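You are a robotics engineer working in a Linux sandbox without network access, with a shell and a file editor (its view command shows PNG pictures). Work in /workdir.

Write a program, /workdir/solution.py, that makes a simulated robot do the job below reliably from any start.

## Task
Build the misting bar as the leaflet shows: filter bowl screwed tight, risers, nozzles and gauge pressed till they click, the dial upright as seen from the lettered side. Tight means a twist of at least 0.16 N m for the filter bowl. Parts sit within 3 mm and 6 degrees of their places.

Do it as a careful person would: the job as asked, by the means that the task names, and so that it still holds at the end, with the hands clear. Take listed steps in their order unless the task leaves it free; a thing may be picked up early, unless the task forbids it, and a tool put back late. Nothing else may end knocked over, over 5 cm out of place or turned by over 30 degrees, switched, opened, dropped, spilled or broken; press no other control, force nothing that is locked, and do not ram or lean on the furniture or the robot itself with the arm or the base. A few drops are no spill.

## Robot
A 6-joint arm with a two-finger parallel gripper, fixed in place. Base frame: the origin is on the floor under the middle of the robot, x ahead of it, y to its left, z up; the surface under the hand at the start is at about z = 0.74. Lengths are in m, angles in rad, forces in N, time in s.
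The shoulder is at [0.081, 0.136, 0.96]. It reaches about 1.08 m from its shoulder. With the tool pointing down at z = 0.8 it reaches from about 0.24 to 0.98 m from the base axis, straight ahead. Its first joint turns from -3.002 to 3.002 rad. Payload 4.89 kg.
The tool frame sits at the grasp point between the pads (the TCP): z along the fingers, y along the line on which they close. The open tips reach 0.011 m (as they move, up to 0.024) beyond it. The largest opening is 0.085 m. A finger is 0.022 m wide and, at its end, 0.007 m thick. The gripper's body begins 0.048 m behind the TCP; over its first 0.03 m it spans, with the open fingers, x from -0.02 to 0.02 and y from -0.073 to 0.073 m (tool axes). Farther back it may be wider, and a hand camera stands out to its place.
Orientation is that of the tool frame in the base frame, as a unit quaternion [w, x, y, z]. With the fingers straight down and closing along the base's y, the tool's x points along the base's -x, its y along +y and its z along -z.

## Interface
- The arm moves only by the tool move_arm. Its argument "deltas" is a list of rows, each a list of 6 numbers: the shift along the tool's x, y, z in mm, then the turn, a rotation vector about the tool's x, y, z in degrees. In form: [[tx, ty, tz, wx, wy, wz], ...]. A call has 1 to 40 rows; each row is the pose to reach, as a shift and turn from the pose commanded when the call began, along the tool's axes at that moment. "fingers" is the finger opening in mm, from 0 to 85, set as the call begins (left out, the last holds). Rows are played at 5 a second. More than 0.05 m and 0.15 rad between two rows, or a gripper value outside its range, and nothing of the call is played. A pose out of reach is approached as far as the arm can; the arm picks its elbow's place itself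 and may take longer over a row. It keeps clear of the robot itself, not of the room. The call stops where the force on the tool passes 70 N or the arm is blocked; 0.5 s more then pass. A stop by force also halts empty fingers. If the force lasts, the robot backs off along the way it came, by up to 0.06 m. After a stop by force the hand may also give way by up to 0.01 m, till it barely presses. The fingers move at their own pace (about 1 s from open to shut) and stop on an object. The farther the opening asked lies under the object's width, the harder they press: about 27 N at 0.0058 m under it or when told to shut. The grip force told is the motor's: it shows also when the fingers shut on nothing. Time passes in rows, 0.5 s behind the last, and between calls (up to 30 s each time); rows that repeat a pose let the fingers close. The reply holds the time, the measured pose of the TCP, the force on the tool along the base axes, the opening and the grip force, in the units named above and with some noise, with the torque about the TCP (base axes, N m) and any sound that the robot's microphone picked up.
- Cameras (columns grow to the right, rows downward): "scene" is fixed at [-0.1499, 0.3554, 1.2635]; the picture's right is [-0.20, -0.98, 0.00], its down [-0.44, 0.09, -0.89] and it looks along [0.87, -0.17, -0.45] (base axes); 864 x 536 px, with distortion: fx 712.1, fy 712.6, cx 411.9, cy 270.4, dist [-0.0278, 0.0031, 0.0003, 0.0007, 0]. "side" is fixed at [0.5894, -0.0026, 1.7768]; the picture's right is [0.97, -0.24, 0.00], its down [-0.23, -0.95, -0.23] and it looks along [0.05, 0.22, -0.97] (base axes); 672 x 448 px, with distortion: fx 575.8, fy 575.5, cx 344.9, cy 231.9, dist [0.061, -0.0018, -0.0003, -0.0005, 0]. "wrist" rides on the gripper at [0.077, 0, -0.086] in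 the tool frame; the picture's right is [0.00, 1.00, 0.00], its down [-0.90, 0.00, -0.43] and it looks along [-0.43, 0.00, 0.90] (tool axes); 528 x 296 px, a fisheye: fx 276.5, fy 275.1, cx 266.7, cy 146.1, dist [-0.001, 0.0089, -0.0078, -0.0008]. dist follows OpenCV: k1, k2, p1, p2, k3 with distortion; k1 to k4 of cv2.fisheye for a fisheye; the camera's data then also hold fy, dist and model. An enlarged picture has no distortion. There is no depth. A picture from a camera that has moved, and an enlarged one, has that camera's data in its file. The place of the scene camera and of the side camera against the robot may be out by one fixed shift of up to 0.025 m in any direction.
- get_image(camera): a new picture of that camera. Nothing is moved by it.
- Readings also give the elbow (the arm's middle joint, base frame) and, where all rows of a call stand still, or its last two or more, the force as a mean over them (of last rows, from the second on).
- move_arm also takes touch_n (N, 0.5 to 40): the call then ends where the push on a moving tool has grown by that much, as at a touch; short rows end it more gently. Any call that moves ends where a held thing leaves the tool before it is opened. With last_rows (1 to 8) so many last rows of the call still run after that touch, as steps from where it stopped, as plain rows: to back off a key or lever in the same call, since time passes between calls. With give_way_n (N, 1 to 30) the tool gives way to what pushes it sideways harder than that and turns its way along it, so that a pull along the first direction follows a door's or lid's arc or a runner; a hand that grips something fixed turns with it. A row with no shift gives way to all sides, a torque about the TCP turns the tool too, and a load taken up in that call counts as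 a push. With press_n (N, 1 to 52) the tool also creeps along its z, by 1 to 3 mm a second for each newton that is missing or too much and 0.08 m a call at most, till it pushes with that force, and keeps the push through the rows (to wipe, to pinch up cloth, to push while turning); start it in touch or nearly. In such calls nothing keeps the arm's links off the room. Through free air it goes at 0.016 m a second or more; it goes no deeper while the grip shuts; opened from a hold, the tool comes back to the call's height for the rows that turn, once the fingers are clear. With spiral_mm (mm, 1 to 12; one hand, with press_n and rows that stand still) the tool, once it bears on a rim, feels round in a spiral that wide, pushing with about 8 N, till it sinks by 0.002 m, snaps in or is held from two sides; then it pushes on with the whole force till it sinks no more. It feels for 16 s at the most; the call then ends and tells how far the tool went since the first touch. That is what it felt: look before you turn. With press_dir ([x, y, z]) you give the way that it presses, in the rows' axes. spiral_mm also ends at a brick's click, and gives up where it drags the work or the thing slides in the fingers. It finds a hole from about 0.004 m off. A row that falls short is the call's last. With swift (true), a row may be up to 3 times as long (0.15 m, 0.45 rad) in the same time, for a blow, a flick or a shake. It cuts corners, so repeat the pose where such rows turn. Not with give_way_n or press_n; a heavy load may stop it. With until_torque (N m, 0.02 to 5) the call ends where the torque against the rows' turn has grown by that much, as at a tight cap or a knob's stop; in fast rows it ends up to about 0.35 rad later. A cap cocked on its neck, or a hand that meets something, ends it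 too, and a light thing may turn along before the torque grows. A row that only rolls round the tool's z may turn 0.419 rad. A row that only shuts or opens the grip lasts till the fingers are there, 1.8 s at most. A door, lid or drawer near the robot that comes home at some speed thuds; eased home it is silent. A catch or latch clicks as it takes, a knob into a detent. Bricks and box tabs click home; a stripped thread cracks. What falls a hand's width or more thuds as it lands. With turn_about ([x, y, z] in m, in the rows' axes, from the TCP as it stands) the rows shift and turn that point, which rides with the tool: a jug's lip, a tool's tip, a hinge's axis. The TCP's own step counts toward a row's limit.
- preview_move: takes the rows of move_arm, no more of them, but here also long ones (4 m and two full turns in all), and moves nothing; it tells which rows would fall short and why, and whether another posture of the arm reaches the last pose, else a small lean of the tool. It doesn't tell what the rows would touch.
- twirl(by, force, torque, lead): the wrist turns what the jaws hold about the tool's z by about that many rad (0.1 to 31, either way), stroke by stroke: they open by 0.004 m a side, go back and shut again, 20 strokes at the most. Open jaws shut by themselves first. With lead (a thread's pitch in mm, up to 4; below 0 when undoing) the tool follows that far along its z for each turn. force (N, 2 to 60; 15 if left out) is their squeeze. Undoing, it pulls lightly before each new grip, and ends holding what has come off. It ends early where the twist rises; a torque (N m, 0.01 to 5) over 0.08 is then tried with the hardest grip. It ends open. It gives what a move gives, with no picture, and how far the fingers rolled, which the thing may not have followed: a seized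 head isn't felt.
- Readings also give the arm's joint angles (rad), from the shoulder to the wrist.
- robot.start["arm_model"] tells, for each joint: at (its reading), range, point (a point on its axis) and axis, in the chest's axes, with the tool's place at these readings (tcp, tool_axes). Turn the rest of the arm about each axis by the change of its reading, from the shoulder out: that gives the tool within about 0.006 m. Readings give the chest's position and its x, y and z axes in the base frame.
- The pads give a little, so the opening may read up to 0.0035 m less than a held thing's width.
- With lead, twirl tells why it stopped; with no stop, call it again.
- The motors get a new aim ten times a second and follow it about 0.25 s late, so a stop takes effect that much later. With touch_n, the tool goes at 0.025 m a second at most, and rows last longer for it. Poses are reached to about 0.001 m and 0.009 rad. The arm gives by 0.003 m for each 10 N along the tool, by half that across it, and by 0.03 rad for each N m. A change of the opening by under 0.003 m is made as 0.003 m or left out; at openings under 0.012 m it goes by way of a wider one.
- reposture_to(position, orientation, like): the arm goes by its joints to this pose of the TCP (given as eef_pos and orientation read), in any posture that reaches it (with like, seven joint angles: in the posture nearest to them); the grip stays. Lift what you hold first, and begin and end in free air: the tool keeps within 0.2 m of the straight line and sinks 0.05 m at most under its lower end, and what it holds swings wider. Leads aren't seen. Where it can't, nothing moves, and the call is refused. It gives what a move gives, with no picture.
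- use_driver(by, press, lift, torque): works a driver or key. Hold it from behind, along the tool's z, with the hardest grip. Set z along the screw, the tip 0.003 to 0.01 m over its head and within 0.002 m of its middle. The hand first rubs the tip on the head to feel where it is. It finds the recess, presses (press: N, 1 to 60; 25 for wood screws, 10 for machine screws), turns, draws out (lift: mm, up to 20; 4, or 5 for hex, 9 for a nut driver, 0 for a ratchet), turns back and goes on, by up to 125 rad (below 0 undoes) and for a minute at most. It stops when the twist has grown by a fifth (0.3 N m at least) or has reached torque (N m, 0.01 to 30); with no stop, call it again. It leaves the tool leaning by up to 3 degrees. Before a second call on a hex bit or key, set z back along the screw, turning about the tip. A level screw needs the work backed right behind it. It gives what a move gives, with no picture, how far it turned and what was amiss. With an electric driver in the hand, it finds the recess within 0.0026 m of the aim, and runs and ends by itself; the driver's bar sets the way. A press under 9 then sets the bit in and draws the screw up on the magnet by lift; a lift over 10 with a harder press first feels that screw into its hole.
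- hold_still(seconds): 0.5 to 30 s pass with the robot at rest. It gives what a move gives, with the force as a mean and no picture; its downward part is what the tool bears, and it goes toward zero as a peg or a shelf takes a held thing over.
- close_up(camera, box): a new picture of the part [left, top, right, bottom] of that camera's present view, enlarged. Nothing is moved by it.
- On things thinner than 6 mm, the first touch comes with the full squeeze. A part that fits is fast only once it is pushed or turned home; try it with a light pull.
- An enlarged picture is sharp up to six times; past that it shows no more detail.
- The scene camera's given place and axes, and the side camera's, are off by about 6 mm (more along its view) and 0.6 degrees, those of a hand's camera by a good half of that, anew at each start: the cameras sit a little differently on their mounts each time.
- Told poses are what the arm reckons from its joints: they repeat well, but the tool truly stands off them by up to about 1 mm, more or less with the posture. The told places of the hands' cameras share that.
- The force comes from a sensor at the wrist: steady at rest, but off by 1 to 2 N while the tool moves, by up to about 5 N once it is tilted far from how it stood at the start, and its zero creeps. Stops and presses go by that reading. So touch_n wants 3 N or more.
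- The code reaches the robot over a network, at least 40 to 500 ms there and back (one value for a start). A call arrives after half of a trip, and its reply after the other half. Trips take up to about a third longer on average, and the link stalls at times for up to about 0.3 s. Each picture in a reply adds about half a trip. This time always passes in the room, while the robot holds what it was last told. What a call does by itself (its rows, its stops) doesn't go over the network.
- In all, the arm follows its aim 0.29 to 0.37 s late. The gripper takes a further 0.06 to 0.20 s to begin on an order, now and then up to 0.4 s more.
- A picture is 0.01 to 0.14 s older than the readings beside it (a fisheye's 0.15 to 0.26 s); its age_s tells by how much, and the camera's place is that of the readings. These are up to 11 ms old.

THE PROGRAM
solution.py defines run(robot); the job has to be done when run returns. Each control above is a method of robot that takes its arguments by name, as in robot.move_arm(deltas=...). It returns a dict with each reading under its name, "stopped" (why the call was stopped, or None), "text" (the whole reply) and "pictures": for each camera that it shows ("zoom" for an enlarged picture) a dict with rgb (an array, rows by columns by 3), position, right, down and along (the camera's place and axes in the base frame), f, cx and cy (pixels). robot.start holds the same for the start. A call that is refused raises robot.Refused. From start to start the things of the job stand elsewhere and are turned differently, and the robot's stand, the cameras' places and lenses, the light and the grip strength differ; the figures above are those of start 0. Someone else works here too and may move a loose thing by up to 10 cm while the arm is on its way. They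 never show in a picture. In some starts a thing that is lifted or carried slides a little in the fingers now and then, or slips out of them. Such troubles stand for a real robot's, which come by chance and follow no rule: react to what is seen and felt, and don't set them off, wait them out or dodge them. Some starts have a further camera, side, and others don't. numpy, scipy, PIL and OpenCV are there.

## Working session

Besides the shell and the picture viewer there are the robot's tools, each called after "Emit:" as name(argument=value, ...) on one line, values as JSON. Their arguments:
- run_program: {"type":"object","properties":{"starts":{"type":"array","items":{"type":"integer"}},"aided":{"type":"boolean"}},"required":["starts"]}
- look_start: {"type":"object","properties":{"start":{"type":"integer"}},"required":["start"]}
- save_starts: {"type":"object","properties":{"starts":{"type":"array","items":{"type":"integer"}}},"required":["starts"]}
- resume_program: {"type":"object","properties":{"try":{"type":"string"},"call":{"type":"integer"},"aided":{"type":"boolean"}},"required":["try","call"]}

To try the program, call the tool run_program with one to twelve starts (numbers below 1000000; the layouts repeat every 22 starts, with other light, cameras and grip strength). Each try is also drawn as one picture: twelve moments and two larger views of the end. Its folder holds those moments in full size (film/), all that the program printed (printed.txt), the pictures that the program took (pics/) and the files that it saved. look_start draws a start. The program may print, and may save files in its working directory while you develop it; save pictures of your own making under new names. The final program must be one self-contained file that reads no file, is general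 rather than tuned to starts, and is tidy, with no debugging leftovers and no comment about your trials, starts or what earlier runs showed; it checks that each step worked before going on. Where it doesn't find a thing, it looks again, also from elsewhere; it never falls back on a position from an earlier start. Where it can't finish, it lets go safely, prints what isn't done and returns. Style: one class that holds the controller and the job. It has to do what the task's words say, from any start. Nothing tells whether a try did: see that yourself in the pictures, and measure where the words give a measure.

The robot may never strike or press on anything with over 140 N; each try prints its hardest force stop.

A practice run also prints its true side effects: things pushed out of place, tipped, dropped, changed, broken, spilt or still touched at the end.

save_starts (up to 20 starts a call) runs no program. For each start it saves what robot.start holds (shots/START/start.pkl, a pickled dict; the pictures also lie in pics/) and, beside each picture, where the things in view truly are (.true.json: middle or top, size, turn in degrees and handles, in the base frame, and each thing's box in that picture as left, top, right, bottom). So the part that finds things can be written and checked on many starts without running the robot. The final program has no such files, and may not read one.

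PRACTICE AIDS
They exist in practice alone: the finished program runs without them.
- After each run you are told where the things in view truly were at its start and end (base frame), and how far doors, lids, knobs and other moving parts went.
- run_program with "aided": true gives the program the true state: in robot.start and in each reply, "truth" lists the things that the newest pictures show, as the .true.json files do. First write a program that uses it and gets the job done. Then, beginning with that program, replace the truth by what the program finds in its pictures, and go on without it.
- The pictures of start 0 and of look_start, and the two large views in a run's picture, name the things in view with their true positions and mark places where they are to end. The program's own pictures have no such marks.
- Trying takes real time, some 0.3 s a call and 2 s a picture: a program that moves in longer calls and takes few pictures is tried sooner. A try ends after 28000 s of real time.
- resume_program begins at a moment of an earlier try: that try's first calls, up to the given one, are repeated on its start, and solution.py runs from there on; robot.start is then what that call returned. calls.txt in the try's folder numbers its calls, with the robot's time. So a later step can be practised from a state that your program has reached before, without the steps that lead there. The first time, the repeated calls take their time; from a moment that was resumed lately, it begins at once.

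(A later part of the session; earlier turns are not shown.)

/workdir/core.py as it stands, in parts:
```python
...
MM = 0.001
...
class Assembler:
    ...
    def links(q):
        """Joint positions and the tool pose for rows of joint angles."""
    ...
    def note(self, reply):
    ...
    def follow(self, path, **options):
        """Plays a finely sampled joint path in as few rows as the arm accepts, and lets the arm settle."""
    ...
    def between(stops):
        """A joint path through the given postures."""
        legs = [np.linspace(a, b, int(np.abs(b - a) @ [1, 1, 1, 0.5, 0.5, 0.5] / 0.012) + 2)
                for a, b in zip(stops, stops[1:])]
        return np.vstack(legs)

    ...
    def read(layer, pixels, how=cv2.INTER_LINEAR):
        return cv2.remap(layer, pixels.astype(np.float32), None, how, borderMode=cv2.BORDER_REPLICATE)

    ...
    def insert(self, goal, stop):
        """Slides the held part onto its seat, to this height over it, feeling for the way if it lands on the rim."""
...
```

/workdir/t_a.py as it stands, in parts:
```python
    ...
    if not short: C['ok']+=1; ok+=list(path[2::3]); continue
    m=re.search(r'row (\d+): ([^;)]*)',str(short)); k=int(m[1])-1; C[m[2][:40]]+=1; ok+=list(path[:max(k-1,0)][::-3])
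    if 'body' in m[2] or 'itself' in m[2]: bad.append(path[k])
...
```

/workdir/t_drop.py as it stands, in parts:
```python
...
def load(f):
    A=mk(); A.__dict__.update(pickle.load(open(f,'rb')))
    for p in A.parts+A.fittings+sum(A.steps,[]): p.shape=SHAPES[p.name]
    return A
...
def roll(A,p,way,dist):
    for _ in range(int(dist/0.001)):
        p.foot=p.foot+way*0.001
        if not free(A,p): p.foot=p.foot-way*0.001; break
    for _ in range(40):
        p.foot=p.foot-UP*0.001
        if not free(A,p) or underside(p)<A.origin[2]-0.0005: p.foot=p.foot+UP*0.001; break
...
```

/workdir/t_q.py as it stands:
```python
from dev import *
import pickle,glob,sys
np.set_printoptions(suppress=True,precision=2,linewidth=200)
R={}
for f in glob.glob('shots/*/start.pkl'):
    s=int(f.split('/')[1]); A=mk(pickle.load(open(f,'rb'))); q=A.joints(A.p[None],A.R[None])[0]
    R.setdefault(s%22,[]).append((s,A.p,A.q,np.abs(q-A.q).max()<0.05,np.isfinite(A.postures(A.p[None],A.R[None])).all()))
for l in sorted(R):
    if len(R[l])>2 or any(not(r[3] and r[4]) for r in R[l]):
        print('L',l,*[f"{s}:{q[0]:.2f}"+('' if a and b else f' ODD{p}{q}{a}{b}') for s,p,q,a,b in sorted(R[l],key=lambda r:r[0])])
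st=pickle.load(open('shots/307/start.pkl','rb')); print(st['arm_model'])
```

```bash
cd /workdir; for r in 034 035 036 037; do echo == $r; ls runs/${r}_start307; cat runs/${r}_start307/printed.txt | cut -c1-260; done; python3 -c "
import pickle,json,glob
st=pickle.load(open('shots/307/start.pkl','rb')); print(st['arm_model']); print(st['text'][:1500])
for f in glob.glob('shots/307/pics/*true.json')[:1]:
    for t in json.load(open(f)): print(t.get('name'),t.get('centre'),t.get('yaw'))
"; ls shots/307/pics
```

```text
== 034
calls.txt
film
film.png
pics
printed.txt
solution.py
[ 1.67 -1.59  1.46 -0.13  1.57  1.67] [[-0.04 -0.39  1.1 ]] [-0.04 -0.39  1.1 ]
True [ 1.67 -0.84  0.43 -0.41  1.57  1.67] [-0.04 -0.39  1.36]
refused [-1.3   0.    1.2   1.2   1.57 -1.3 ] [ 0.31 -0.41  1.28] it found no way there; nothing moved
refused [-0.7   0.    1.2   1.2   1.57  0.  ] [ 0.5  -0.2   1.28] it found no way there; nothing moved
refused [0.   0.   1.2  1.2  1.57 0.  ] [0.53 0.13 1.28] it found no way there; nothing moved
refused [1.2  0.   1.2  1.2  1.57 1.2 ] [0.1  0.48 1.28] it found no way there; nothing moved
== 035
calls.txt
film
film.png
pics
printed.txt
solution.py
[ 1.67 -1.59  1.46 -0.13  1.57  1.67] [[-0.04 -0.39  1.1 ]] [-0.04 -0.39  1.1 ]
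True [ 1.67 -0.84  0.43 -0.41  1.57  1.67] [-0.04 -0.39  1.36]
refused [ 1.67 -0.61  0.57 -0.03  1.57  1.67] [-0.06 -0.17  1.46] it found no way there; nothing moved
refused [ 1.67 -0.37  0.71  0.35  1.57  1.67] [-0.08  0.06  1.48] it found no way there; nothing moved
refused [ 1.67 -0.14  0.86  0.72  1.57  1.67] [-0.1   0.29  1.43] it found no way there; nothing moved
refused [1.67 0.1  1.   1.1  1.57 1.67] [-0.12  0.48  1.32] it found no way there; nothing moved
refused [ 1.45 -0.63  0.57 -0.06  1.57  1.45] [-0.09 -0.16  1.45] it found no way there; nothing moved
refused [ 1.23 -0.42  0.71  0.3   1.57  1.24] [-0.05  0.08  1.48] it found no way there; nothing moved
refused [ 1.02 -0.21  0.86  0.65  1.57  1.02] [0.08 0.28 1.45] it found no way there; nothing moved
refused [0.8  0.   1.   1.   1.57 0.8 ] [0.26 0.4  1.35] it found no way there; nothing moved
refused [ 1.25 -0.63  0.57 -0.06  1.57  1.25] [-0.12 -0.12  1.45] it found no way there; nothing moved
refused [ 0.83 -0.42  0.71  0.3   1.57  0.84] [-0.01  0.12  1.48] it found no way there; nothing moved
refused [ 0.42 -0.21  0.86  0.65  1.57  0.42] [0.23 0.22 1.45] it found no way there; nothing moved
refused [0.   0.   1.   1.   1.57 0.  ] [0.49 0.13 1.35] it found no way there; nothing moved
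refused [ 0.93 -0.63  0.57 -0.06  1.57  1.25] [-0.15 -0.06  1.45] it found no way there; nothing moved
refused [ 0.19 -0.42  0.71  0.3   1.57  0.84] [0.07 0.14 1.48] it found no way there; nothing moved
refused [-0.56 -0.21  0.86  0.65  1.57  0.42] [ 0.34 -0.02  1.45] it found no way there; nothing moved
refused [-1.3   0.    1.    1.    1.57  0.  ] [ 0.3  -0.38  1.35] it found no way there; nothing moved
== 036
calls.txt
film
film.png
pics
printed.txt
solution.py
[ 1.67 -1.59  1.46 -0.13  1.57  1.67] [[-0.04 -0.39  1.1 ]] [-0.04 -0.39  1.1 ]
[ 1.67 -1.59  1.46 -0.13  1.57  1.67] [(0, 0.2, False), (0, -0.2, False), (1, 0.2, True), (2, -0.2, True), (3, 0.3, True), (4, 0.3, True), (5, -0.3, True)]
[ 1.67 -1.08  0.82 -0.25  1.57  1.67] [(0, 0.2, False), (0, -0.2, False), (1, 0.2, False), (2, -0.2, True), (3, 0.3, True), (4, 0.3, True), (5, -0.3, True)]
pan [ 1.67 -1.08  0.82 -0.25  1.58  1.67] [-0.04 -0.39  1.3 ]
pitch [ 1.67 -1.08  0.82  0.04  1.57  1.67] [-0.04 -0.32  1.34]
lift [ 1.67 -1.08  0.82  0.04  1.57  1.67] [-0.04 -0.32  1.34]
== 037
calls.txt
film
film.png
pics
printed.txt
solution.py
[ 2.9  -1.59  1.46 -0.13  1.57  1.67] [ 1.79 -1.59  1.46 -0.13  1.57  1.67] would fall short: row 3, 4, 5, 6, 7, 8, 9, 10, 11, 12, 13, 14, 15, 16, 17, 18, 19, 20, 21, 22, 23, 24, 25, 26, 27, 28, 29, 30 (row 3: the arm would meet the robot's body;
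[ 0.5  -1.59  1.46 -0.13  1.57  1.67] [ 1.63 -1.59  1.46 -0.13  1.57  1.67] would fall short: row 1, 2, 3, 4, 5, 6, 7, 8, 9, 10, 11, 12, 13, 14, 15, 16, 17, 18, 19, 20, 21, 22, 23, 24, 25, 26, 27, 28, 29, 30 (row 1: the arm would meet the robot's
[1.67 0.   1.46 1.46 1.57 1.67] [ 1.67 -1.33  1.46  0.14  1.57  1.67] would fall short: row 5, 6, 7, 8, 9, 10, 11, 12, 13, 14, 15, 16, 17, 18, 19, 20, 21, 22, 23, 24, 25, 26, 27, 28, 29, 30 (row 5: the arm would meet the robot's body; short
[1.67 0.   1.46 1.46 1.57 0.  ] [ 1.67 -1.3   1.46  0.16  1.57  0.  ] would fall short: row 12, 13, 14, 15, 16, 17, 18, 19, 20, 21, 22, 23, 24, 25, 26, 27, 28, 29, 30 (row 12: the arm would meet the robot's body; short by 0.031 m and 0.0 ra
[ 2.9  -1.    0.6  -0.4   1.57  1.67] [ 1.86 -1.    0.6  -0.4   1.57  1.67] would fall short: row 19, 20, 21, 22, 23, 24, 25, 26, 27, 28, 29, 30 (row 19: the arm would meet the robot's body; short by 0.035 m and 0.087 rad; another posture of the 
[1.67 0.   0.6  1.8  1.57 1.67] [ 1.67 -1.14  0.8   0.59  1.57  1.67] would fall short: row 13, 14, 15, 16, 17, 18, 19, 20, 21, 22, 23, 24, 25, 26, 27, 28, 29, 30 (row 13: the arm would meet the robot's body; short by 0.029 m and 0.07 rad; 
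[2.3  0.   0.6  1.8  1.57 1.67] [ 1.67 -1.13  0.79  0.59  1.57  1.67] would fall short: row 11, 12, 13, 14, 15, 16, 17, 18, 19, 20, 21, 22, 23, 24, 25, 26, 27, 28, 29, 30 (row 11: the arm would meet the robot's body; short by 0.033 m and 0.
[1.67 0.   0.9  0.9  2.4  1.67] [ 1.67 -1.    0.6  -0.4   2.07  1.67] would fall short: row 14, 15, 16, 17, 18, 19, 20, 21, 22, 23, 24, 25, 26, 27, 28, 29, 30 (row 14: the arm would meet the robot's body; short by 0.029 m and 0.122 rad; ano
{'at': [1.67063, -1.59104, 0.0, 1.46293, -0.12636, 1.57324, 1.67185], 'range': [[-2.96706, 2.96706], [-1.65806, 1.95477], [0.0, 0.0], [0.03491, 2.86234], [-1.15192, 4.76475], [-2.96706, 2.96706], [-3.05433, 3.05433]], 'point': [[0.06, 0.0, 0.0], [-0.0773, -0.0138, 0.0], [-0.0773, -0.0138, 0.0], [0.0954, -0.4235, -0.0086], [0.1004, -0.4734, 0.3802], [-0.026, -0.486, 0.3802], [-0.0357, -0.3863, 0.2803]], 'axis': [[0.0, 0.0, 1.0], [-0.995, -0.0996, 0.0], [0.0, 0.0, 0.0], [-0.995, -0.0996, 0.0], [0.995, 0.0996, 0.0], [0.0996, -0.995, -0.0018], [0.0022, 0.002, -1.0]], 'slides': [False, False, False, False, False, False, False], 'tcp': [-0.0354, -0.386, 0.1383], 'tool_axes': [[-1.0, 0.0012, -0.0022], [0.0012, 1.0, 0.002], [0.0022, 0.002, -1.0]]}
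clock: 0.0
eef_pos: [-0.0355, -0.3859, 1.0984]
orientation: [0.001, 0.001, 1.0, 0.001]
force: [0.0, 0.0, 0.0]
torque: [0.0, 0.0, 0.0]
gripper_width: 0.0853
gripper_force: 0.0
joint angles: [1.67, -1.592, 0.0, 1.463, -0.126, 1.573, 1.672]
elbow: [0.095, -0.4227, 0.9509]
chest position: [0.0002, 0.0003, 0.9601]
chest axes: [[1.0, 0.0002, 0.0], [-0.0002, 1.0, 0.0], [0.0, 0.0, 1.0]]
000_scene.json
000_scene.png
000_scene.true.json
000_side.json
000_side.png
000_side.true.json
000_wrist.json
000_wrist.png
000_wrist.true.jsonTraceback (most recent call last):
  File "<string>", line 5, in <module>
    for t in json.load(open(f)): print(t.get('name'),t.get('centre'),t.get('yaw'))
                                       ^^^^^
AttributeError: 'str' object has no attribute 'get'
```

```bash
cd /workdir; cat runs/037_start307/solution.py | head -5; cat common.py | head -30; python3 -c "
import json
d=json.load(open('shots/307/pics/000_side.true.json')); print(d.keys())
for t in d['things']: print(t.get('name'),t.get('centre'),t.get('yaw'))
"; cat runs/035_start307/solution.py
```

```text
import sys,re; sys.path.insert(0,'/workdir')
from core import *
np.set_printoptions(suppress=True,precision=2,linewidth=200)
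def run(robot):
    A=Assembler(robot)
import pickle, json, numpy as np, cv2
def things(s):
    T={}
    for c in ['scene','side','wrist']:
        try: L=json.load(open(f'/workdir/shots/{s}/pics/000_{c}.true.json'))['things']
        except FileNotFoundError: continue
        for t in L: T[(t['name'],tuple(t['centre']))]=t
    return list(T.values())
def frame(T):
    rs=[t for t in T if 'riser' in t['name']]
    a=np.radians(np.round(rs[0]['yaw']/45)*45);R=np.array([[np.cos(a),-np.sin(a)],[np.sin(a),np.cos(a)]])
    c=np.mean([t['centre'][:2] for t in rs],0)
    return c-R@np.array([-0.2,-0.1305]),a,R
dict_keys(['time_s', 'things'])
nozzle strainer [0.165, -0.479, 0.752] 162.0
nozzle strainer [0.528, -0.218, 0.752] -48.0
nozzle strainer [0.245, -0.476, 0.752] -75.0
nozzle strainer [0.218, -0.829, 0.752] 96.0
filter cartridge [0.3, -0.372, 0.763] -15.0
blue riser [0.419, -0.359, 0.799] -135.0
blue mist nozzle [0.538, -0.352, 0.751] -67.0
red riser [0.492, -0.286, 0.784] -135.0
red mist nozzle [0.359, -0.484, 0.751] 119.0
green riser [0.455, -0.322, 0.807] -135.0
green mist nozzle [0.493, -0.632, 0.751] 1.0
yellow riser [0.382, -0.396, 0.792] -135.0
yellow mist nozzle [0.572, -0.39, 0.751] -48.0
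pressure gauge [0.573, -0.535, 0.761] -1.0
filter bowl [0.18, -0.75, 0.762] 110.0
import sys; sys.path.insert(0,'/workdir')
from core import *
np.set_printoptions(suppress=True,precision=2,linewidth=200)
def run(robot):
    A=Assembler(robot)
    def rp(q):
        q=np.array(q,float); arm=A.links(q[None])
        try:
            r=robot.reposture_to(position=arm.p[0].tolist(),orientation=np.roll(Rotation.from_matrix(arm.R[0]).as_quat(),1).tolist(),like=np.insert(q,2,0).tolist())
            A.note(r); A.aim=A.p,A.R; print('ok',q,'->',A.q,A.p,r['clock'],r['stopped'],np.round(r['elbow'],2)); return True
        except robot.Refused as e: print('refused',q,arm.p[0],e); return False
    print(A.q,A.links(A.q[None]).p,A.p)
    print(A.shift((1.36-A.p[2])*UP,0.04),A.q,A.p)
    q0=A.q
    for goal in ([1.67,0.1,1.0,1.1,np.pi/2,1.67],[0.8,0.0,1.0,1.0,np.pi/2,0.8],[0,0.0,1.0,1.0,np.pi/2,0],[-1.3,0.0,1.0,1.0,np.pi/2,0]):
        q0=A.q
        for t in np.linspace(0,1,5)[1:]:
            rp(q0+t*(np.array(goal)-q0))
```

View /workdir/runs/036_start307/film.png

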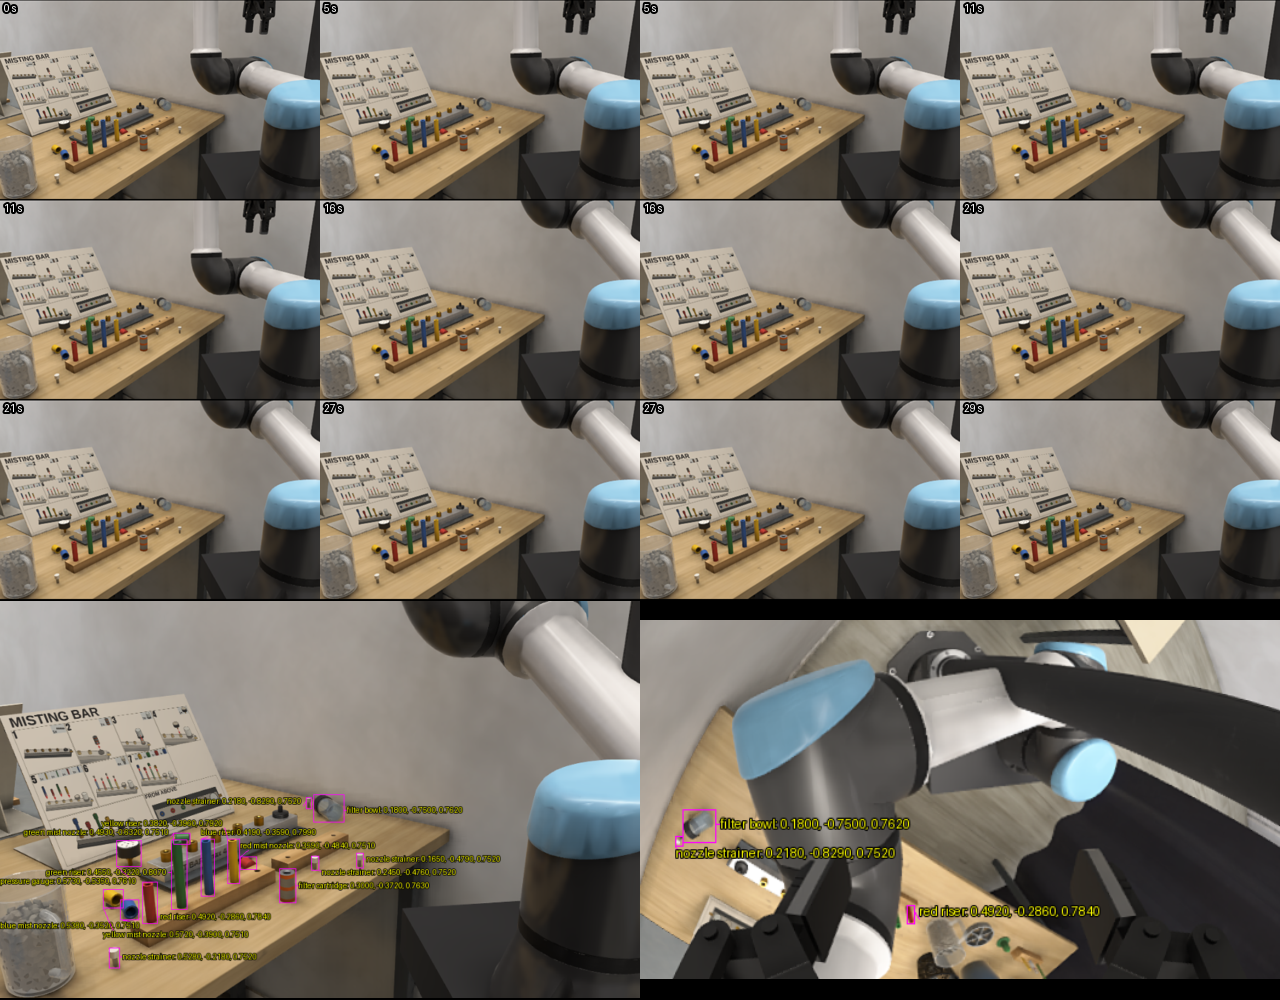

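```bash
cd /workdir; python3 -c "
import cv2,numpy as np,json
a=[cv2.imread(f'shots/307/pics/000_{c}.png') for c in ('scene','side','wrist')]
H=np.zeros((536+448,864+528,3),np.uint8); H[:536,:864]=a[0]; H[536:,:672]=a[1]; H[:296,864:]=a[2]
cv2.imwrite('pics/m.png',H)
for c in ('scene','side','wrist'): print(open(f'shots/307/pics/000_{c}.json').read().replace('\n','').replace('  ','')[:500])
"; ls runs/036_start307/film
```

```text
{"position": [0.357, 0.379, 1.1315], "right": [-0.9948, 0.1019, 0.0], "down": [0.0306, 0.2983, -0.954], "along": [-0.0972, -0.949, -0.2999], "f": 727.0, "cx": 411.9, "cy": 270.4, "fy": 727.5, "dist": [-0.0278, 0.0031, 0.0003, 0.0007, 0], "model": "radial", "age_s": 0.057}
{"position": [0.2224, -0.1626, 1.7302], "right": [-0.994, -0.1098, 0.0], "down": [-0.1019, 0.9228, -0.3716], "along": [0.0408, -0.3694, -0.9284], "f": 447.2, "cx": 344.9, "cy": 231.9, "fy": 446.9, "dist": [0.061, -0.0018, -0.0003, -0.0005, 0], "model": "radial", "age_s": 0.039}
{"position": [-0.112, -0.3868, 1.1838], "right": [0.0014, 1.0, 0.0037], "down": [0.9022, -0.0028, 0.4315], "along": [0.4315, 0.0027, -0.9022], "f": 276.5, "cx": 266.7, "cy": 146.1, "fy": 275.1, "dist": [-0.001, 0.0089, -0.0078, -0.0008], "model": "fisheye", "age_s": 0.194}
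00_0s.png
01_5s.png
02_5s.png
03_11s.png
04_11s.png
05_16s.png
06_16s.png
07_21s.png
08_21s.png
09_27s.png
10_27s.png
11_29s.png
```

View /workdir/pics/m.png

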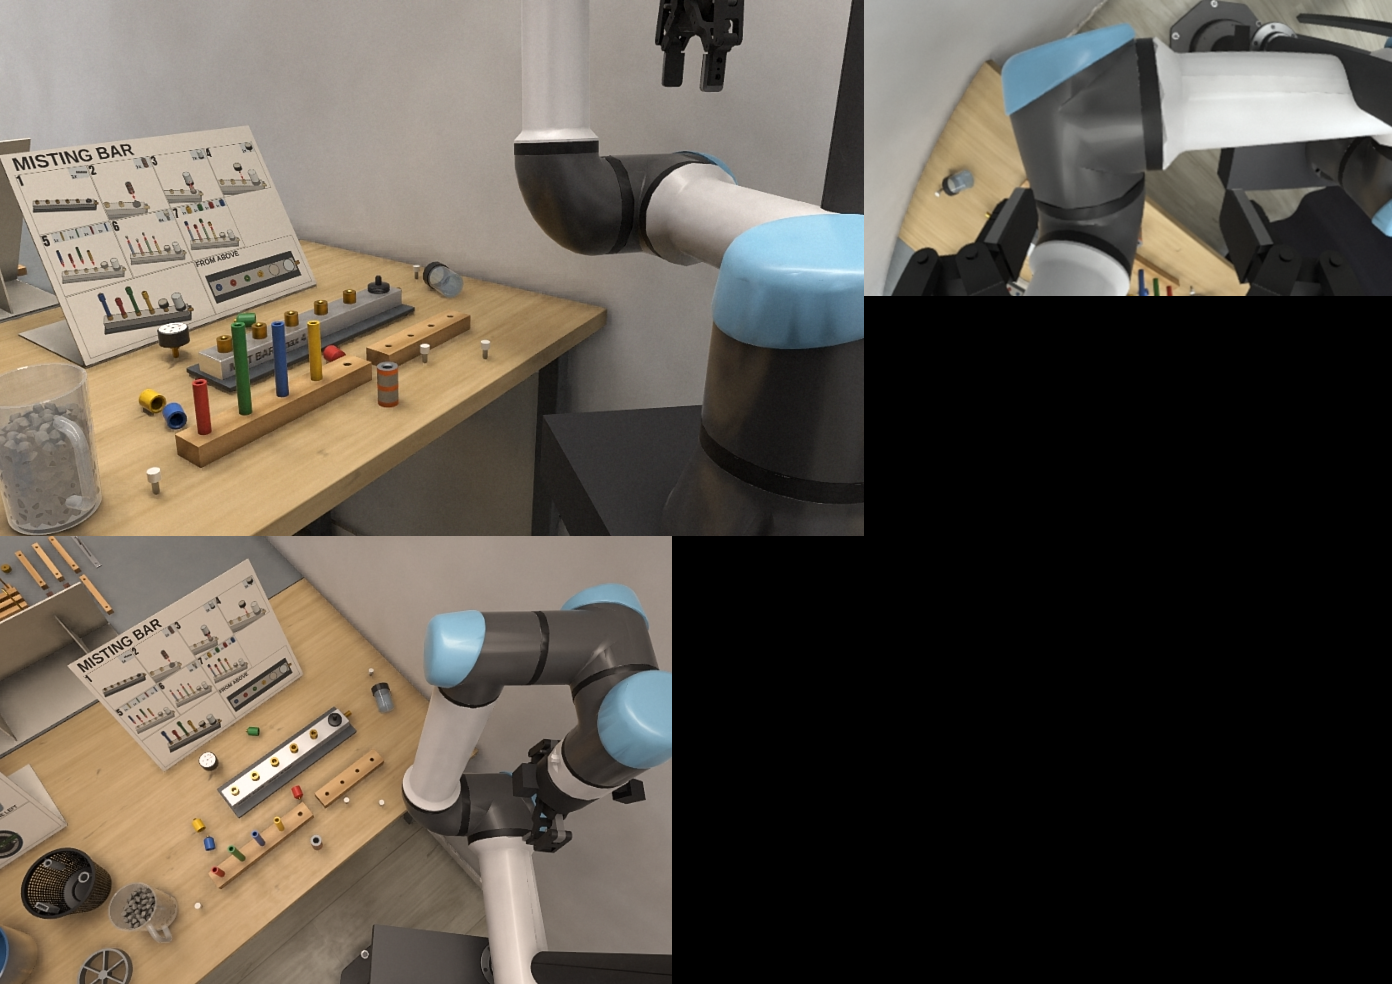

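```bash
cd /workdir; cat > solution.py <<'E'
import sys,re; sys.path.insert(0,'/workdir')
from core import *
np.set_printoptions(suppress=True,precision=2,linewidth=200)
def run(robot):
    A=Assembler(robot)
    def pv(*stops):
        path=A.between([A.q]+[np.array(s,float) for s in stops]); path=path[np.linspace(0,len(path)-1,39).astype(int)[1:]]; arm=A.links(path)
        d=np.hstack([(arm.p-A.p)@A.R/MM,Rotation.from_matrix(A.R.T@arm.R).as_rotvec(degrees=True)])
        try: t=robot.preview_move(deltas=d.tolist())['text']
        except robot.Refused as e: t='REF '+str(e)
        m=re.search(r'row (\d+)',t)
        print(np.array(stops[-1]),path[int(m[1])-1] if m else '',re.sub(r'(\d+, )+','',t)[:120].replace('\n',' '))
        return not m
    def rp(q):
        q=np.array(q,float); arm=A.links(q[None])
        try:
            r=robot.reposture_to(position=arm.p[0].tolist(),orientation=np.roll(Rotation.from_matrix(arm.R[0]).as_quat(),1).tolist(),like=np.insert(q,2,0).tolist())
            A.note(r); A.aim=A.p,A.R; print('ok',q,'->',A.q,A.p,r['clock'],r['stopped']); return True
        except robot.Refused as e: print('refused',q,arm.p[0],e); return False
    h=np.pi/2
    def mv(*stops):
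        r=A.follow(A.between([A.q]+[np.array(s,float) for s in stops])); print('mv',r,A.q,A.p); return r
    mv([1.67,-0.75,0.3,-0.45,h,1.67])
    pv([1.67,-0.75,0.3,2.6,h,1.67])
    pv([1.67,-0.75,0.3,-1.1,h,1.67],[1.67,-0.3,0.2,-1.1,h,1.67],[1.67,0.3,0.3,-0.5,h,1.67])
    pv([1.67,-0.75,0.3,-0.45,0.5,1.67],[1.67,0.2,0.3,0.5,0.5,1.67])
    pv([1.67,-0.75,0.3,-0.45,2.6,1.67],[1.67,0.2,0.3,0.5,2.6,1.67])
    if pv([1.67,-0.75,0.3,1.5,h,1.67]):
        mv([1.67,-0.75,0.3,1.5,h,1.67])
        pv([1.67,0.1,0.3,1.9,h,1.67])
        if rp([1.67,0.1,0.3,1.9,h,1.67]) or mv([1.67,0.1,0.3,1.9,h,1.67]):
            mv([0.0,0.0,1.0,1.0,h,0])
E
```

```text
(no output)
```

Emit:
run_program(starts=[307])

```text
start 307: the program ran to its end; ended at 4 s after 6 calls; force stops 0; side effects: none; picture: runs/038_start307/film.png
truly, at the start (base frame, m): nozzle strainer middle [0.165, -0.479, 0.752], turned 162.0 degrees; nozzle strainer middle [0.528, -0.218, 0.752], turned -48.0 degrees; nozzle strainer middle [0.245, -0.476, 0.752], turned -75.0 degrees; nozzle strainer middle [0.218, -0.829, 0.752], turned 96.0 degrees; filter cartridge middle [0.3, -0.372, 0.763], turned -15.0 degrees; blue riser middle [0.419, -0.359, 0.799], turned -135.0 degrees; blue mist nozzle middle [0.538, -0.352, 0.751], turned -67.0 degrees; red riser middle [0.492, -0.286, 0.784], turned -135.0 degrees; red mist nozzle middle [0.359, -0.484, 0.751], turned 119.0 degrees; green riser middle [0.455, -0.322, 0.807], turned -135.0 degrees; green mist nozzle middle [0.493, -0.632, 0.751], turned 1.0 degrees; yellow riser middle [0.382, -0.396, 0.792], turned -135.0 degrees; yellow mist nozzle middle [0.572, -0.39, 0.751], turned -48.0 degrees; pressure gauge middle [0.573, -0.535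, 0.761], turned -1.0 degrees; filter bowl middle [0.18, -0.75, 0.762], turned 110.0 degrees
truly, at the end (base frame, m): nozzle strainer middle [0.165, -0.479, 0.752], turned 162.0 degrees; nozzle strainer middle [0.528, -0.218, 0.752], turned -48.0 degrees; nozzle strainer middle [0.245, -0.476, 0.752], turned -75.0 degrees; nozzle strainer middle [0.218, -0.829, 0.752], turned 96.0 degrees; filter cartridge middle [0.3, -0.372, 0.763], turned -15.0 degrees; blue riser middle [0.419, -0.359, 0.799], turned -135.0 degrees; blue mist nozzle middle [0.538, -0.352, 0.751], turned -67.0 degrees; red riser middle [0.492, -0.286, 0.784], turned -135.0 degrees; red mist nozzle middle [0.359, -0.484, 0.751], turned 119.0 degrees; green riser middle [0.455, -0.322, 0.807], turned -135.0 degrees; green mist nozzle middle [0.493, -0.632, 0.751], turned 1.0 degrees; yellow riser middle [0.382, -0.396, 0.792], turned -135.0 degrees; yellow mist nozzle middle [0.572, -0.39, 0.751], turned -48.0 degrees; pressure gauge middle [0.573, -0.535, 0.761], turned -1.0 degrees; filter bowl middle [0.18, -0.75, 0.762], turned 110.0 degrees
mv True [ 1.67 -0.75  0.3  -0.45  1.57  1.67] [-0.04 -0.37  1.38]
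[ 1.67 -0.75  0.3   2.6   1.57  1.67] [ 1.67 -0.75  0.3  -0.21  1.57  1.67] would fall short: row 38 (row 3: the arm would meet the robot's body; short by 0.011 m and 0.035 rad; another posture of
[ 1.67  0.3   0.3  -0.5   1.57  1.67] [ 1.67 -0.67  0.28 -1.1   1.57  1.67] would fall short: row 38 (row 9: the arm would meet the robot's body; short by 0.02 m and 0.017 rad; another posture of 
[1.67 0.2  0.3  0.5  0.5  1.67] [ 1.67 -0.67  0.3  -0.37  0.5   1.67] would fall short: row 38 (row 13: the arm would meet the robot's body; short by 0.027 m and 0.0 rad; another posture of 
[1.67 0.2  0.3  0.5  2.6  1.67] [ 1.67 -0.75  0.3  -0.45  1.98  1.67] would fall short: row 38 (row 4: the arm would meet the robot's body; short by 0.022 m and 0.087 rad; another posture of
[ 1.67 -0.75  0.3   1.5   1.57  1.67] [ 1.67 -0.75  0.3  -0.21  1.57  1.67] would fall short: row 38 (row 5: the arm would meet the robot's body; short by 0.011 m and 0.035 rad; another posture of
```

```bash
cd /workdir; cat > solution.py <<'E'
import sys,re; sys.path.insert(0,'/workdir')
from core import *
np.set_printoptions(suppress=True,precision=2,linewidth=200)
def run(robot):
    A=Assembler(robot)
    def pv(*stops):
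        path=A.between([A.q]+[np.array(s,float) for s in stops]); path=path[np.linspace(0,len(path)-1,min(39,len(path))).astype(int)[1:]]; arm=A.links(path)
        d=np.hstack([(arm.p-A.p)@A.R/MM,Rotation.from_matrix(A.R.T@arm.R).as_rotvec(degrees=True)])
        try: t=robot.preview_move(deltas=d.tolist())['text']
        except robot.Refused as e: return 'REF'
        m=re.search(r'\(row (\d+)',t)
        return np.round(path[int(m[1])-1][:2],2) if m else 'free'
    h=np.pi/2
    def mv(*stops):
        r=A.follow(A.between([A.q]+[np.array(s,float) for s in stops])); return r
    for lift,bend in ((-1.64,1.5),(-1.4,1.2),(-1.2,0.9),(-1.0,0.6),(-0.85,0.4),(-0.75,0.3)):
        q=np.array([1.67,lift,bend,-0.9,h,1.67]); 
        r=mv(q); q=A.q
        print(r,q,'pan+',pv(q+[0.6,0,0,0,0,0]),'pan-',pv(q-[0.6,0,0,0,0,0]))
    for k in range(14):
        q=A.q; mv(q+[0.05,0,0,0,0,0]); q=A.q; mv(q+[0,0.05,0,0,0,0]); print(A.q,end=' ')
E
```

```text
(no output)
```

Emit:
run_program(starts=[307])

```text
start 307: the program ran to its end; ended at 41 s after 46 calls; force stops 0; side effects: none; picture: runs/039_start307/film.png
truly, at the start (base frame, m): nozzle strainer middle [0.165, -0.479, 0.752], turned 162.0 degrees; nozzle strainer middle [0.528, -0.218, 0.752], turned -48.0 degrees; nozzle strainer middle [0.245, -0.476, 0.752], turned -75.0 degrees; nozzle strainer middle [0.218, -0.829, 0.752], turned 96.0 degrees; filter cartridge middle [0.3, -0.372, 0.763], turned -15.0 degrees; blue riser middle [0.419, -0.359, 0.799], turned -135.0 degrees; blue mist nozzle middle [0.538, -0.352, 0.751], turned -67.0 degrees; red riser middle [0.492, -0.286, 0.784], turned -135.0 degrees; red mist nozzle middle [0.359, -0.484, 0.751], turned 119.0 degrees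; green riser middle [0.455, -0.322, 0.807], turned -135.0 degrees; green mist nozzle middle [0.493, -0.632, 0.751], turned 1.0 degrees; yellow riser middle [0.382, -0.396, 0.792], turned -135.0 degrees; yellow mist nozzle middle [0.572, -0.39, 0.751], turned -48.0 degrees; pressure gauge middle [0.573, -0.535, 0.761], turned -1.0 degrees; filter bowl middle [0.18, -0.75, 0.762], turned 110.0 degrees
truly, at the end (base frame, m): nozzle strainer middle [0.165, -0.479, 0.752], turned 162.0 degrees; nozzle strainer middle [0.528, -0.218, 0.752], turned -48.0 degrees; nozzle strainer middle [0.245, -0.476, 0.752], turned -75.0 degrees; nozzle strainer middle [0.218, -0.829, 0.752], turned 96.0 degrees; filter cartridge middle [0.3, -0.372, 0.763], turned -15.0 degrees; blue riser middle [0.419, -0.359, 0.799], turned -135.0 degrees; blue mist nozzle middle [0.538, -0.352, 0.751], turned -67.0 degrees; red riser middle [0.492, -0.286, 0.784], turned -135.0 degrees; red mist nozzle middle [0.359, -0.484, 0.751], turned 119.0 degrees; green riser middle [0.455, -0.322, 0.807], turned -135.0 degrees; green mist nozzle middle [0.493, -0.632, 0.751], turned 1.0 degrees; yellow riser middle [0.382, -0.396, 0.792], turned -135.0 degrees; yellow mist nozzle middle [0.572, -0.39, 0.751], turned -48.0 degrees; pressure gauge middle [0.573, -0.535, 0.761], turned -1.0 degrees; filter bowl middle [0.18, -0.75, 0.762], turned 110.0 degrees
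True [ 1.67 -1.64  1.5  -0.9   1.57  1.67] pan+ [ 1.74 -1.64] pan- [ 1.66 -1.64]
True [ 1.67 -1.4   1.2  -0.9   1.57  1.67] pan+ [ 1.74 -1.4 ] pan- [ 1.66 -1.4 ]
True [ 1.67 -1.2   0.9  -0.9   1.57  1.67] pan+ [ 1.76 -1.2 ] pan- [ 1.66 -1.2 ]
True [ 1.67 -1.    0.6  -0.9   1.57  1.67] pan+ [ 1.79 -1.  ] pan- [ 1.66 -1.  ]
True [ 1.67 -0.85  0.4  -0.9   1.57  1.67] pan+ [ 1.82 -0.85] pan- [ 1.66 -0.85]
True [ 1.67 -0.75  0.3  -0.9   1.57  1.67] pan+ [ 1.86 -0.75] pan- [ 1.66 -0.75]
[ 1.72 -0.69  0.29 -0.9   1.57  1.68] [ 1.77 -0.65  0.29 -0.9   1.56  1.67] [ 1.83 -0.61  0.29 -0.9   1.56  1.67] [ 1.87 -0.57  0.28 -0.9   1.57  1.67] [ 1.89 -0.56  0.3  -0.9   1.57  1.67] [ 1.9  -0.56  0.31 -0.89  1.57  1.67] [ 1.91 -0.55  0.3  -0.9   1.57  1.67] [ 1.91 -0.55  0.31 -0.89  1.57  1.67] [ 1.93 -0.54  0.31 -0.89  1.57  1.67] [ 1.94 -0.54  0.31 -0.89  1.56  1.68] [ 1.94 -0.54  0.32 -0.89  1.57  1.67] [ 1.94 -0.54  0.33 -0.88  1.57  1.68] [ 1.94 -0.53  0.32 -0.89  1.57  1.68] [ 1.94 -0.53  0.32 -0.89  1.57  1.68]
```

```bash
cd /workdir; export OMP_NUM_THREADS=1; python3 t_q.py 2>&1 | cut -c1-420 | head -30; ls shots | wc -l; du -sh shots runs; df -h . | tail -1
```

```text
L 1 1:1.75 23:1.80 991:1.43 1013:1.60 1035:1.61 1057:1.16 1079:1.64 1101:0.48
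L 3 3:-0.74 25:-0.99 993:-1.04 ODD[ 0.36 -0.25  1.09][-1.04 -0.31  1.96  1.65  1.57 -1.05]TrueFalse 1015:-1.67 1037:-1.34 1059:-1.48
L 11 11:1.72 1001:1.06 1023:1.41 1045:0.50 1067:0.84 1089:1.51 1111:0.85
L 13 13:-1.75 1003:-1.79 1025:-1.85 ODD[ 0.04 -0.56  1.07][-1.85  0.14  1.62  1.75  1.57 -1.85]TrueFalse 1047:-1.90 ODD[ 0.01 -0.58  1.05][-1.9   0.2   1.59  1.78  1.57 -1.9 ]TrueFalse 1069:-1.75 1091:-1.07 1113:-0.72 1135:-1.69 1157:-0.86 1179:-1.48 1201:-1.93 ODD[-0.09 -0.77  0.97][-1.93  0.74  0.99  1.73  1.57 -1.93]TrueFalse
L 14 14:1.66 1004:0.89 1026:1.02 1048:0.66 1070:1.00
L 21 21:-1.54 307:1.67 ODD[-0.04 -0.39  1.1 ][ 1.67 -1.59  1.46 -0.13  1.57  1.67]FalseFalse 1011:-1.39 1033:-0.89 1055:-1.50 1077:-1.29 1099:-1.63 1121:-1.22 1143:-0.93 1165:-1.66 1187:-0.83 1209:-0.98
{'at': [1.67063, -1.59104, 0.0, 1.46293, -0.12636, 1.57324, 1.67185], 'range': [[-2.96706, 2.96706], [-1.65806, 1.95477], [0.0, 0.0], [0.03491, 2.86234], [-1.15192, 4.76475], [-2.96706, 2.96706], [-3.05433, 3.05433]], 'point': [[0.06, 0.0, 0.0], [-0.0773, -0.0138, 0.0], [-0.0773, -0.0138, 0.0], [0.0954, -0.4235, -0.0086], [0.1004, -0.4734, 0.3802], [-0.026, -0.486, 0.3802], [-0.0357, -0.3863, 0.2803]], 'axis': [[0.0,
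67
263M	shots
10G	runs
/dev/vda        252G   12G   70G  15% /
```

Emit:
save_starts(starts=[1231,1253,1275,1297,1319,1341,1363,1385,1407,1429,1451,1473,1495,1517,1539,1561,1583,1605,1627,1649])

```text
shots/1231: start.pkl, pics/000_scene.true.json, pics/000_wrist.true.json, pics/000_side.true.json
shots/1253: start.pkl, pics/000_scene.true.json, pics/000_wrist.true.json, pics/000_side.true.json
shots/1275: start.pkl, pics/000_scene.true.json, pics/000_wrist.true.json, pics/000_side.true.json
shots/1297: start.pkl, pics/000_scene.true.json, pics/000_wrist.true.json, pics/000_side.true.json
shots/1319: start.pkl, pics/000_scene.true.json, pics/000_wrist.true.json, pics/000_side.true.json
shots/1341: start.pkl, pics/000_scene.true.json, pics/000_wrist.true.json, pics/000_side.true.json
shots/1363: start.pkl, pics/000_scene.true.json, pics/000_wrist.true.json, pics/000_side.true.json
shots/1385: start.pkl, pics/000_scene.true.json, pics/000_wrist.true.json, pics/000_side.true.json
shots/1407: start.pkl, pics/000_scene.true.json, pics/000_wrist.true.json, pics/000_side.true.json
shots/1429: start.pkl, pics/000_scene.true.json, pics/000_wrist.true.json, pics/000_side.true.json
shots/1451: start.pkl, pics/000_scene.true.json, pics/000_wrist.true.json, pics/000_side.true.json
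shots/1473: start.pkl, pics/000_scene.true.json, pics/000_wrist.true.json, pics/000_side.true.json
shots/1495: start.pkl, pics/000_scene.true.json, pics/000_wrist.true.json, pics/000_side.true.json
shots/1517: start.pkl, pics/000_scene.true.json, pics/000_wrist.true.json, pics/000_side.true.json
shots/1539: start.pkl, pics/000_scene.true.json, pics/000_wrist.true.json, pics/000_side.true.json
shots/1561: start.pkl, pics/000_scene.true.json, pics/000_wrist.true.json, pics/000_side.true.json
shots/1583: start.pkl, pics/000_scene.true.json, pics/000_wrist.true.json, pics/000_side.true.json
shots/1605: start.pkl, pics/000_scene.true.json, pics/000_wrist.true.json, pics/000_side.true.json
shots/1627: start.pkl, pics/000_scene.true.json, pics/000_wrist.true.json, pics/000_side.true.json
shots/1649: start.pkl, pics/000_scene.true.json, pics/000_wrist.true.json, pics/000_side.true.json
```

Emit:
save_starts(starts=[1223,1245,1267,1289,1311,1333,1355,1377,1399,1421,1443,1465,1123,1145,1167,1189,1211,1233,1255,1277])

```text
shots/1223: start.pkl, pics/000_scene.true.json, pics/000_wrist.true.json, pics/000_side.true.json
shots/1245: start.pkl, pics/000_scene.true.json, pics/000_wrist.true.json, pics/000_side.true.json
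shots/1267: start.pkl, pics/000_scene.true.json, pics/000_wrist.true.json, pics/000_side.true.json
shots/1289: start.pkl, pics/000_scene.true.json, pics/000_wrist.true.json, pics/000_side.true.json
shots/1311: start.pkl, pics/000_scene.true.json, pics/000_wrist.true.json, pics/000_side.true.json
shots/1333: start.pkl, pics/000_scene.true.json, pics/000_wrist.true.json, pics/000_side.true.json
shots/1355: start.pkl, pics/000_scene.true.json, pics/000_wrist.true.json, pics/000_side.true.json
shots/1377: start.pkl, pics/000_scene.true.json, pics/000_wrist.true.json, pics/000_side.true.json
shots/1399: start.pkl, pics/000_scene.true.json, pics/000_wrist.true.json, pics/000_side.true.json
shots/1421: start.pkl, pics/000_scene.true.json, pics/000_wrist.true.json, pics/000_side.true.json
shots/1443: start.pkl, pics/000_scene.true.json, pics/000_wrist.true.json, pics/000_side.true.json
shots/1465: start.pkl, pics/000_scene.true.json, pics/000_wrist.true.json, pics/000_side.true.json
shots/1123: start.pkl, pics/000_scene.true.json, pics/000_wrist.true.json, pics/000_side.true.json
shots/1145: start.pkl, pics/000_scene.true.json, pics/000_wrist.true.json, pics/000_side.true.json
shots/1167: start.pkl, pics/000_scene.true.json, pics/000_wrist.true.json, pics/000_side.true.json
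shots/1189: start.pkl, pics/000_scene.true.json, pics/000_wrist.true.json, pics/000_side.true.json
shots/1211: start.pkl, pics/000_scene.true.json, pics/000_wrist.true.json, pics/000_side.true.json
shots/1233: start.pkl, pics/000_scene.true.json, pics/000_wrist.true.json, pics/000_side.true.json
shots/1255: start.pkl, pics/000_scene.true.json, pics/000_wrist.true.json, pics/000_side.true.json
shots/1277: start.pkl, pics/000_scene.true.json, pics/000_wrist.true.json, pics/000_side.true.json
```

```bash
cd /workdir; export OMP_NUM_THREADS=1; python3 t_q.py 2>&1 | cut -c1-1500 | head -6
```

```text
L 1 1:1.75 23:1.80 991:1.43 1013:1.60 1035:1.61 1057:1.16 1079:1.64 1101:0.48 1123:1.00 1145:0.39 1167:1.46 1189:1.59 1211:1.16 1233:0.88 1255:1.31 1277:1.17
L 3 3:-0.74 25:-0.99 993:-1.04 ODD[ 0.36 -0.25  1.09][-1.04 -0.31  1.96  1.65  1.57 -1.05]TrueFalse 1015:-1.67 1037:-1.34 1059:-1.48
L 11 11:1.72 1001:1.06 1023:1.41 1045:0.50 1067:0.84 1089:1.51 1111:0.85
L 13 13:-1.75 1003:-1.79 1025:-1.85 ODD[ 0.04 -0.56  1.07][-1.85  0.14  1.62  1.75  1.57 -1.85]TrueFalse 1047:-1.90 ODD[ 0.01 -0.58  1.05][-1.9   0.2   1.59  1.78  1.57 -1.9 ]TrueFalse 1069:-1.75 1091:-1.07 1113:-0.72 1135:-1.69 1157:-0.86 1179:-1.48 1201:-1.93 ODD[-0.09 -0.77  0.97][-1.93  0.74  0.99  1.73  1.57 -1.93]TrueFalse 1223:-1.34 1245:-1.65 1267:1.62 ODD[-0.06 -0.38  1.1 ][ 1.62 -1.59  1.45 -0.14  1.57  1.62]FalseFalse 1289:-1.01 1311:-1.92 ODD[ 0.01 -0.53  1.05][-1.92  0.07  1.74  1.81  1.57 -1.92]TrueFalse 1333:-0.84 1355:-0.85 1377:-1.50 1399:1.57 ODD[-0.07 -0.38  1.1 ][ 1.57 -1.59  1.45 -0.14  1.57  1.57]FalseFalse 1421:-0.89 1443:-1.28 1465:-1.69
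L 14 14:1.66 1004:0.89 1026:1.02 1048:0.66 1070:1.00
L 21 21:-1.54 307:1.67 ODD[-0.04 -0.39  1.1 ][ 1.67 -1.59  1.46 -0.13  1.57  1.67]FalseFalse 1011:-1.39 1033:-0.89 1055:-1.50 1077:-1.29 1099:-1.63 1121:-1.22 1143:-0.93 1165:-1.66 1187:-0.83 1209:-0.98 1231:-1.63 1253:-1.10 1275:-1.78 1297:-1.40 1319:-0.75 1341:-0.53 ODD[ 0.43 -0.06  1.06][-0.53 -0.32  2.04  1.73  1.57 -0.53]TrueFalse 1363:-1.58 1385:-1.92 ODD[-0.   -0.56  1.04][-1.92  0.16  1.67  1.83  1.57 -1.92]TrueFalse 1407:-1.77 1429:-0.87 1451:-0.52 1473:-0.92 1495:-1.58 1517:-1.12 1539:-1.46 1561:-1.84 1583:-1.42 1605:-0.97 1627:1.66 ODD[-0.04 -0.39  1.1 ][ 1.66 -1.59  1.46 -0.13  1.57  1.66]FalseFalse 1649:1.68 ODD[-0.03 -0.39  1.1 ][ 1.68 -1.59  1.46 -0.13  1.57  1.68]FalseFalse
```

```bash
cd /workdir; cat > solution.py <<'E'
import sys,re; sys.path.insert(0,'/workdir')
from core import *
np.set_printoptions(suppress=True,precision=2,linewidth=200)
def run(robot):
    A=Assembler(robot)
    def pv(*stops):
        path=A.between([A.q]+[np.array(s,float) for s in stops]); path=path[np.linspace(0,len(path)-1,min(39,len(path))).astype(int)[1:]]; arm=A.links(path)
        d=np.hstack([(arm.p-A.p)@A.R/MM,Rotation.from_matrix(A.R.T@arm.R).as_rotvec(degrees=True)])
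        try: t=robot.preview_move(deltas=d.tolist())['text']
        except robot.Refused as e: return 'REF'
        m=re.search(r'\(row (\d+)',t)
        return (np.round(path[int(m[1])-1][:2],2),t[t.index('(row'):][:330]) if m else 'free'
    q=A.q; print(q)
    print(pv(q+[0.6,0,0,0,0,0])); print(pv(q-[0.6,0,0,0,0,0]))
    def rp(p,R,like=None):
        try:
            kw={} if like is None else dict(like=np.insert(like,2,0).tolist())
            r=robot.reposture_to(position=list(map(float,p)),orientation=np.roll(Rotation.from_matrix(R).as_quat(),1).tolist(),**kw)
            A.note(r); A.aim=A.p,A.R; print('ok',p,'->',A.q,A.p,r['clock'],r['stopped']); return True
        except robot.Refused as e: return False
    n=0
    for pan in (-1.8,-1.4,-1.0,-0.5,0,0.5,1.0,1.6):
        for lift,bend in ((0.2,1.5),(-0.2,1.9),(0.0,1.0)):
            g=np.array([pan,lift,bend,lift+bend,np.pi/2,pan]); arm=A.links(g[None])
            n+=1
            if rp(arm.p[0],arm.R[0],g) or rp(arm.p[0],arm.R[0]): return
    print('all refused',n)
E
```

```text
(no output)
```

Emit:
run_program(starts=[1399])

```text
start 1399: the program ran to its end; ended at 3 s after 50 calls; force stops 0; side effects: none; picture: runs/042_start1399/film.png
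truly, at the start (base frame, m): nozzle strainer middle [0.251, -0.381, 0.752], turned -137.0 degrees; nozzle strainer middle [0.457, -0.572, 0.752], turned -69.0 degrees; nozzle strainer middle [0.104, -0.523, 0.752], turned -12.0 degrees; nozzle strainer middle [0.155, -0.926, 0.752], turned -153.0 degrees; filter cartridge middle [0.037, -0.623, 0.763], turned -129.0 degrees; blue riser middle [0.277, -0.501, 0.799], turned -135.0 degrees; blue mist nozzle middle [0.485, -0.507, 0.751], turned 9.0 degrees; red riser middle [0.351, -0.427, 0.784], turned -135.0 degrees; red mist nozzle middle [0.523, -0.578, 0.751], turned -54.0 degrees; green riser middle [0.314, -0.464, 0.807], turned -135.0 degrees; green mist nozzle middle [0.345, -0.806, 0.751], turned 65.0 degrees; yellow riser middle [0.241, -0.537, 0.792], turned -135.0 degrees; yellow mist nozzle middle [0.61, -0.715, 0.751], turned -58.0 degrees; pressure gauge middle [0.375, -0.755, 0.761], turned 55.0 degrees; filter bowl middle [0.071, -0.895, 0.762], turned 96.0 degrees
truly, at the end (base frame, m): nozzle strainer middle [0.251, -0.381, 0.752], turned -137.0 degrees; nozzle strainer middle [0.457, -0.572, 0.752], turned -69.0 degrees; nozzle strainer middle [0.104, -0.523, 0.752], turned -12.0 degrees; nozzle strainer middle [0.155, -0.926, 0.752], turned -153.0 degrees; filter cartridge middle [0.037, -0.623, 0.763], turned -129.0 degrees; blue riser middle [0.277, -0.501, 0.799], turned -135.0 degrees; blue mist nozzle middle [0.485, -0.507, 0.751], turned 9.0 degrees; red riser middle [0.351, -0.427, 0.784], turned -135.0 degrees; red mist nozzle middle [0.523, -0.578, 0.751], turned -54.0 degrees; green riser middle [0.314, -0.464, 0.807], turned -135.0 degrees; green mist nozzle middle [0.345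, -0.806, 0.751], turned 65.0 degrees; yellow riser middle [0.241, -0.537, 0.792], turned -135.0 degrees; yellow mist nozzle middle [0.61, -0.715, 0.751], turned -58.0 degrees; pressure gauge middle [0.375, -0.755, 0.761], turned 55.0 degrees; filter bowl middle [0.071, -0.895, 0.762], turned 96.0 degrees
[ 1.57 -1.59  1.45 -0.14  1.57  1.57]
(array([ 1.75, -1.59]), "(row 12: the arm would meet the robot's body; short by 0.005 m and 0.017 rad; another posture of the arm reaches the last pose)")
(array([ 1.56, -1.59]), "(row 1: the arm would meet the robot's body; short by 0.003 m and 0.0 rad; another posture of the arm reaches the last pose)")
all refused 24
```

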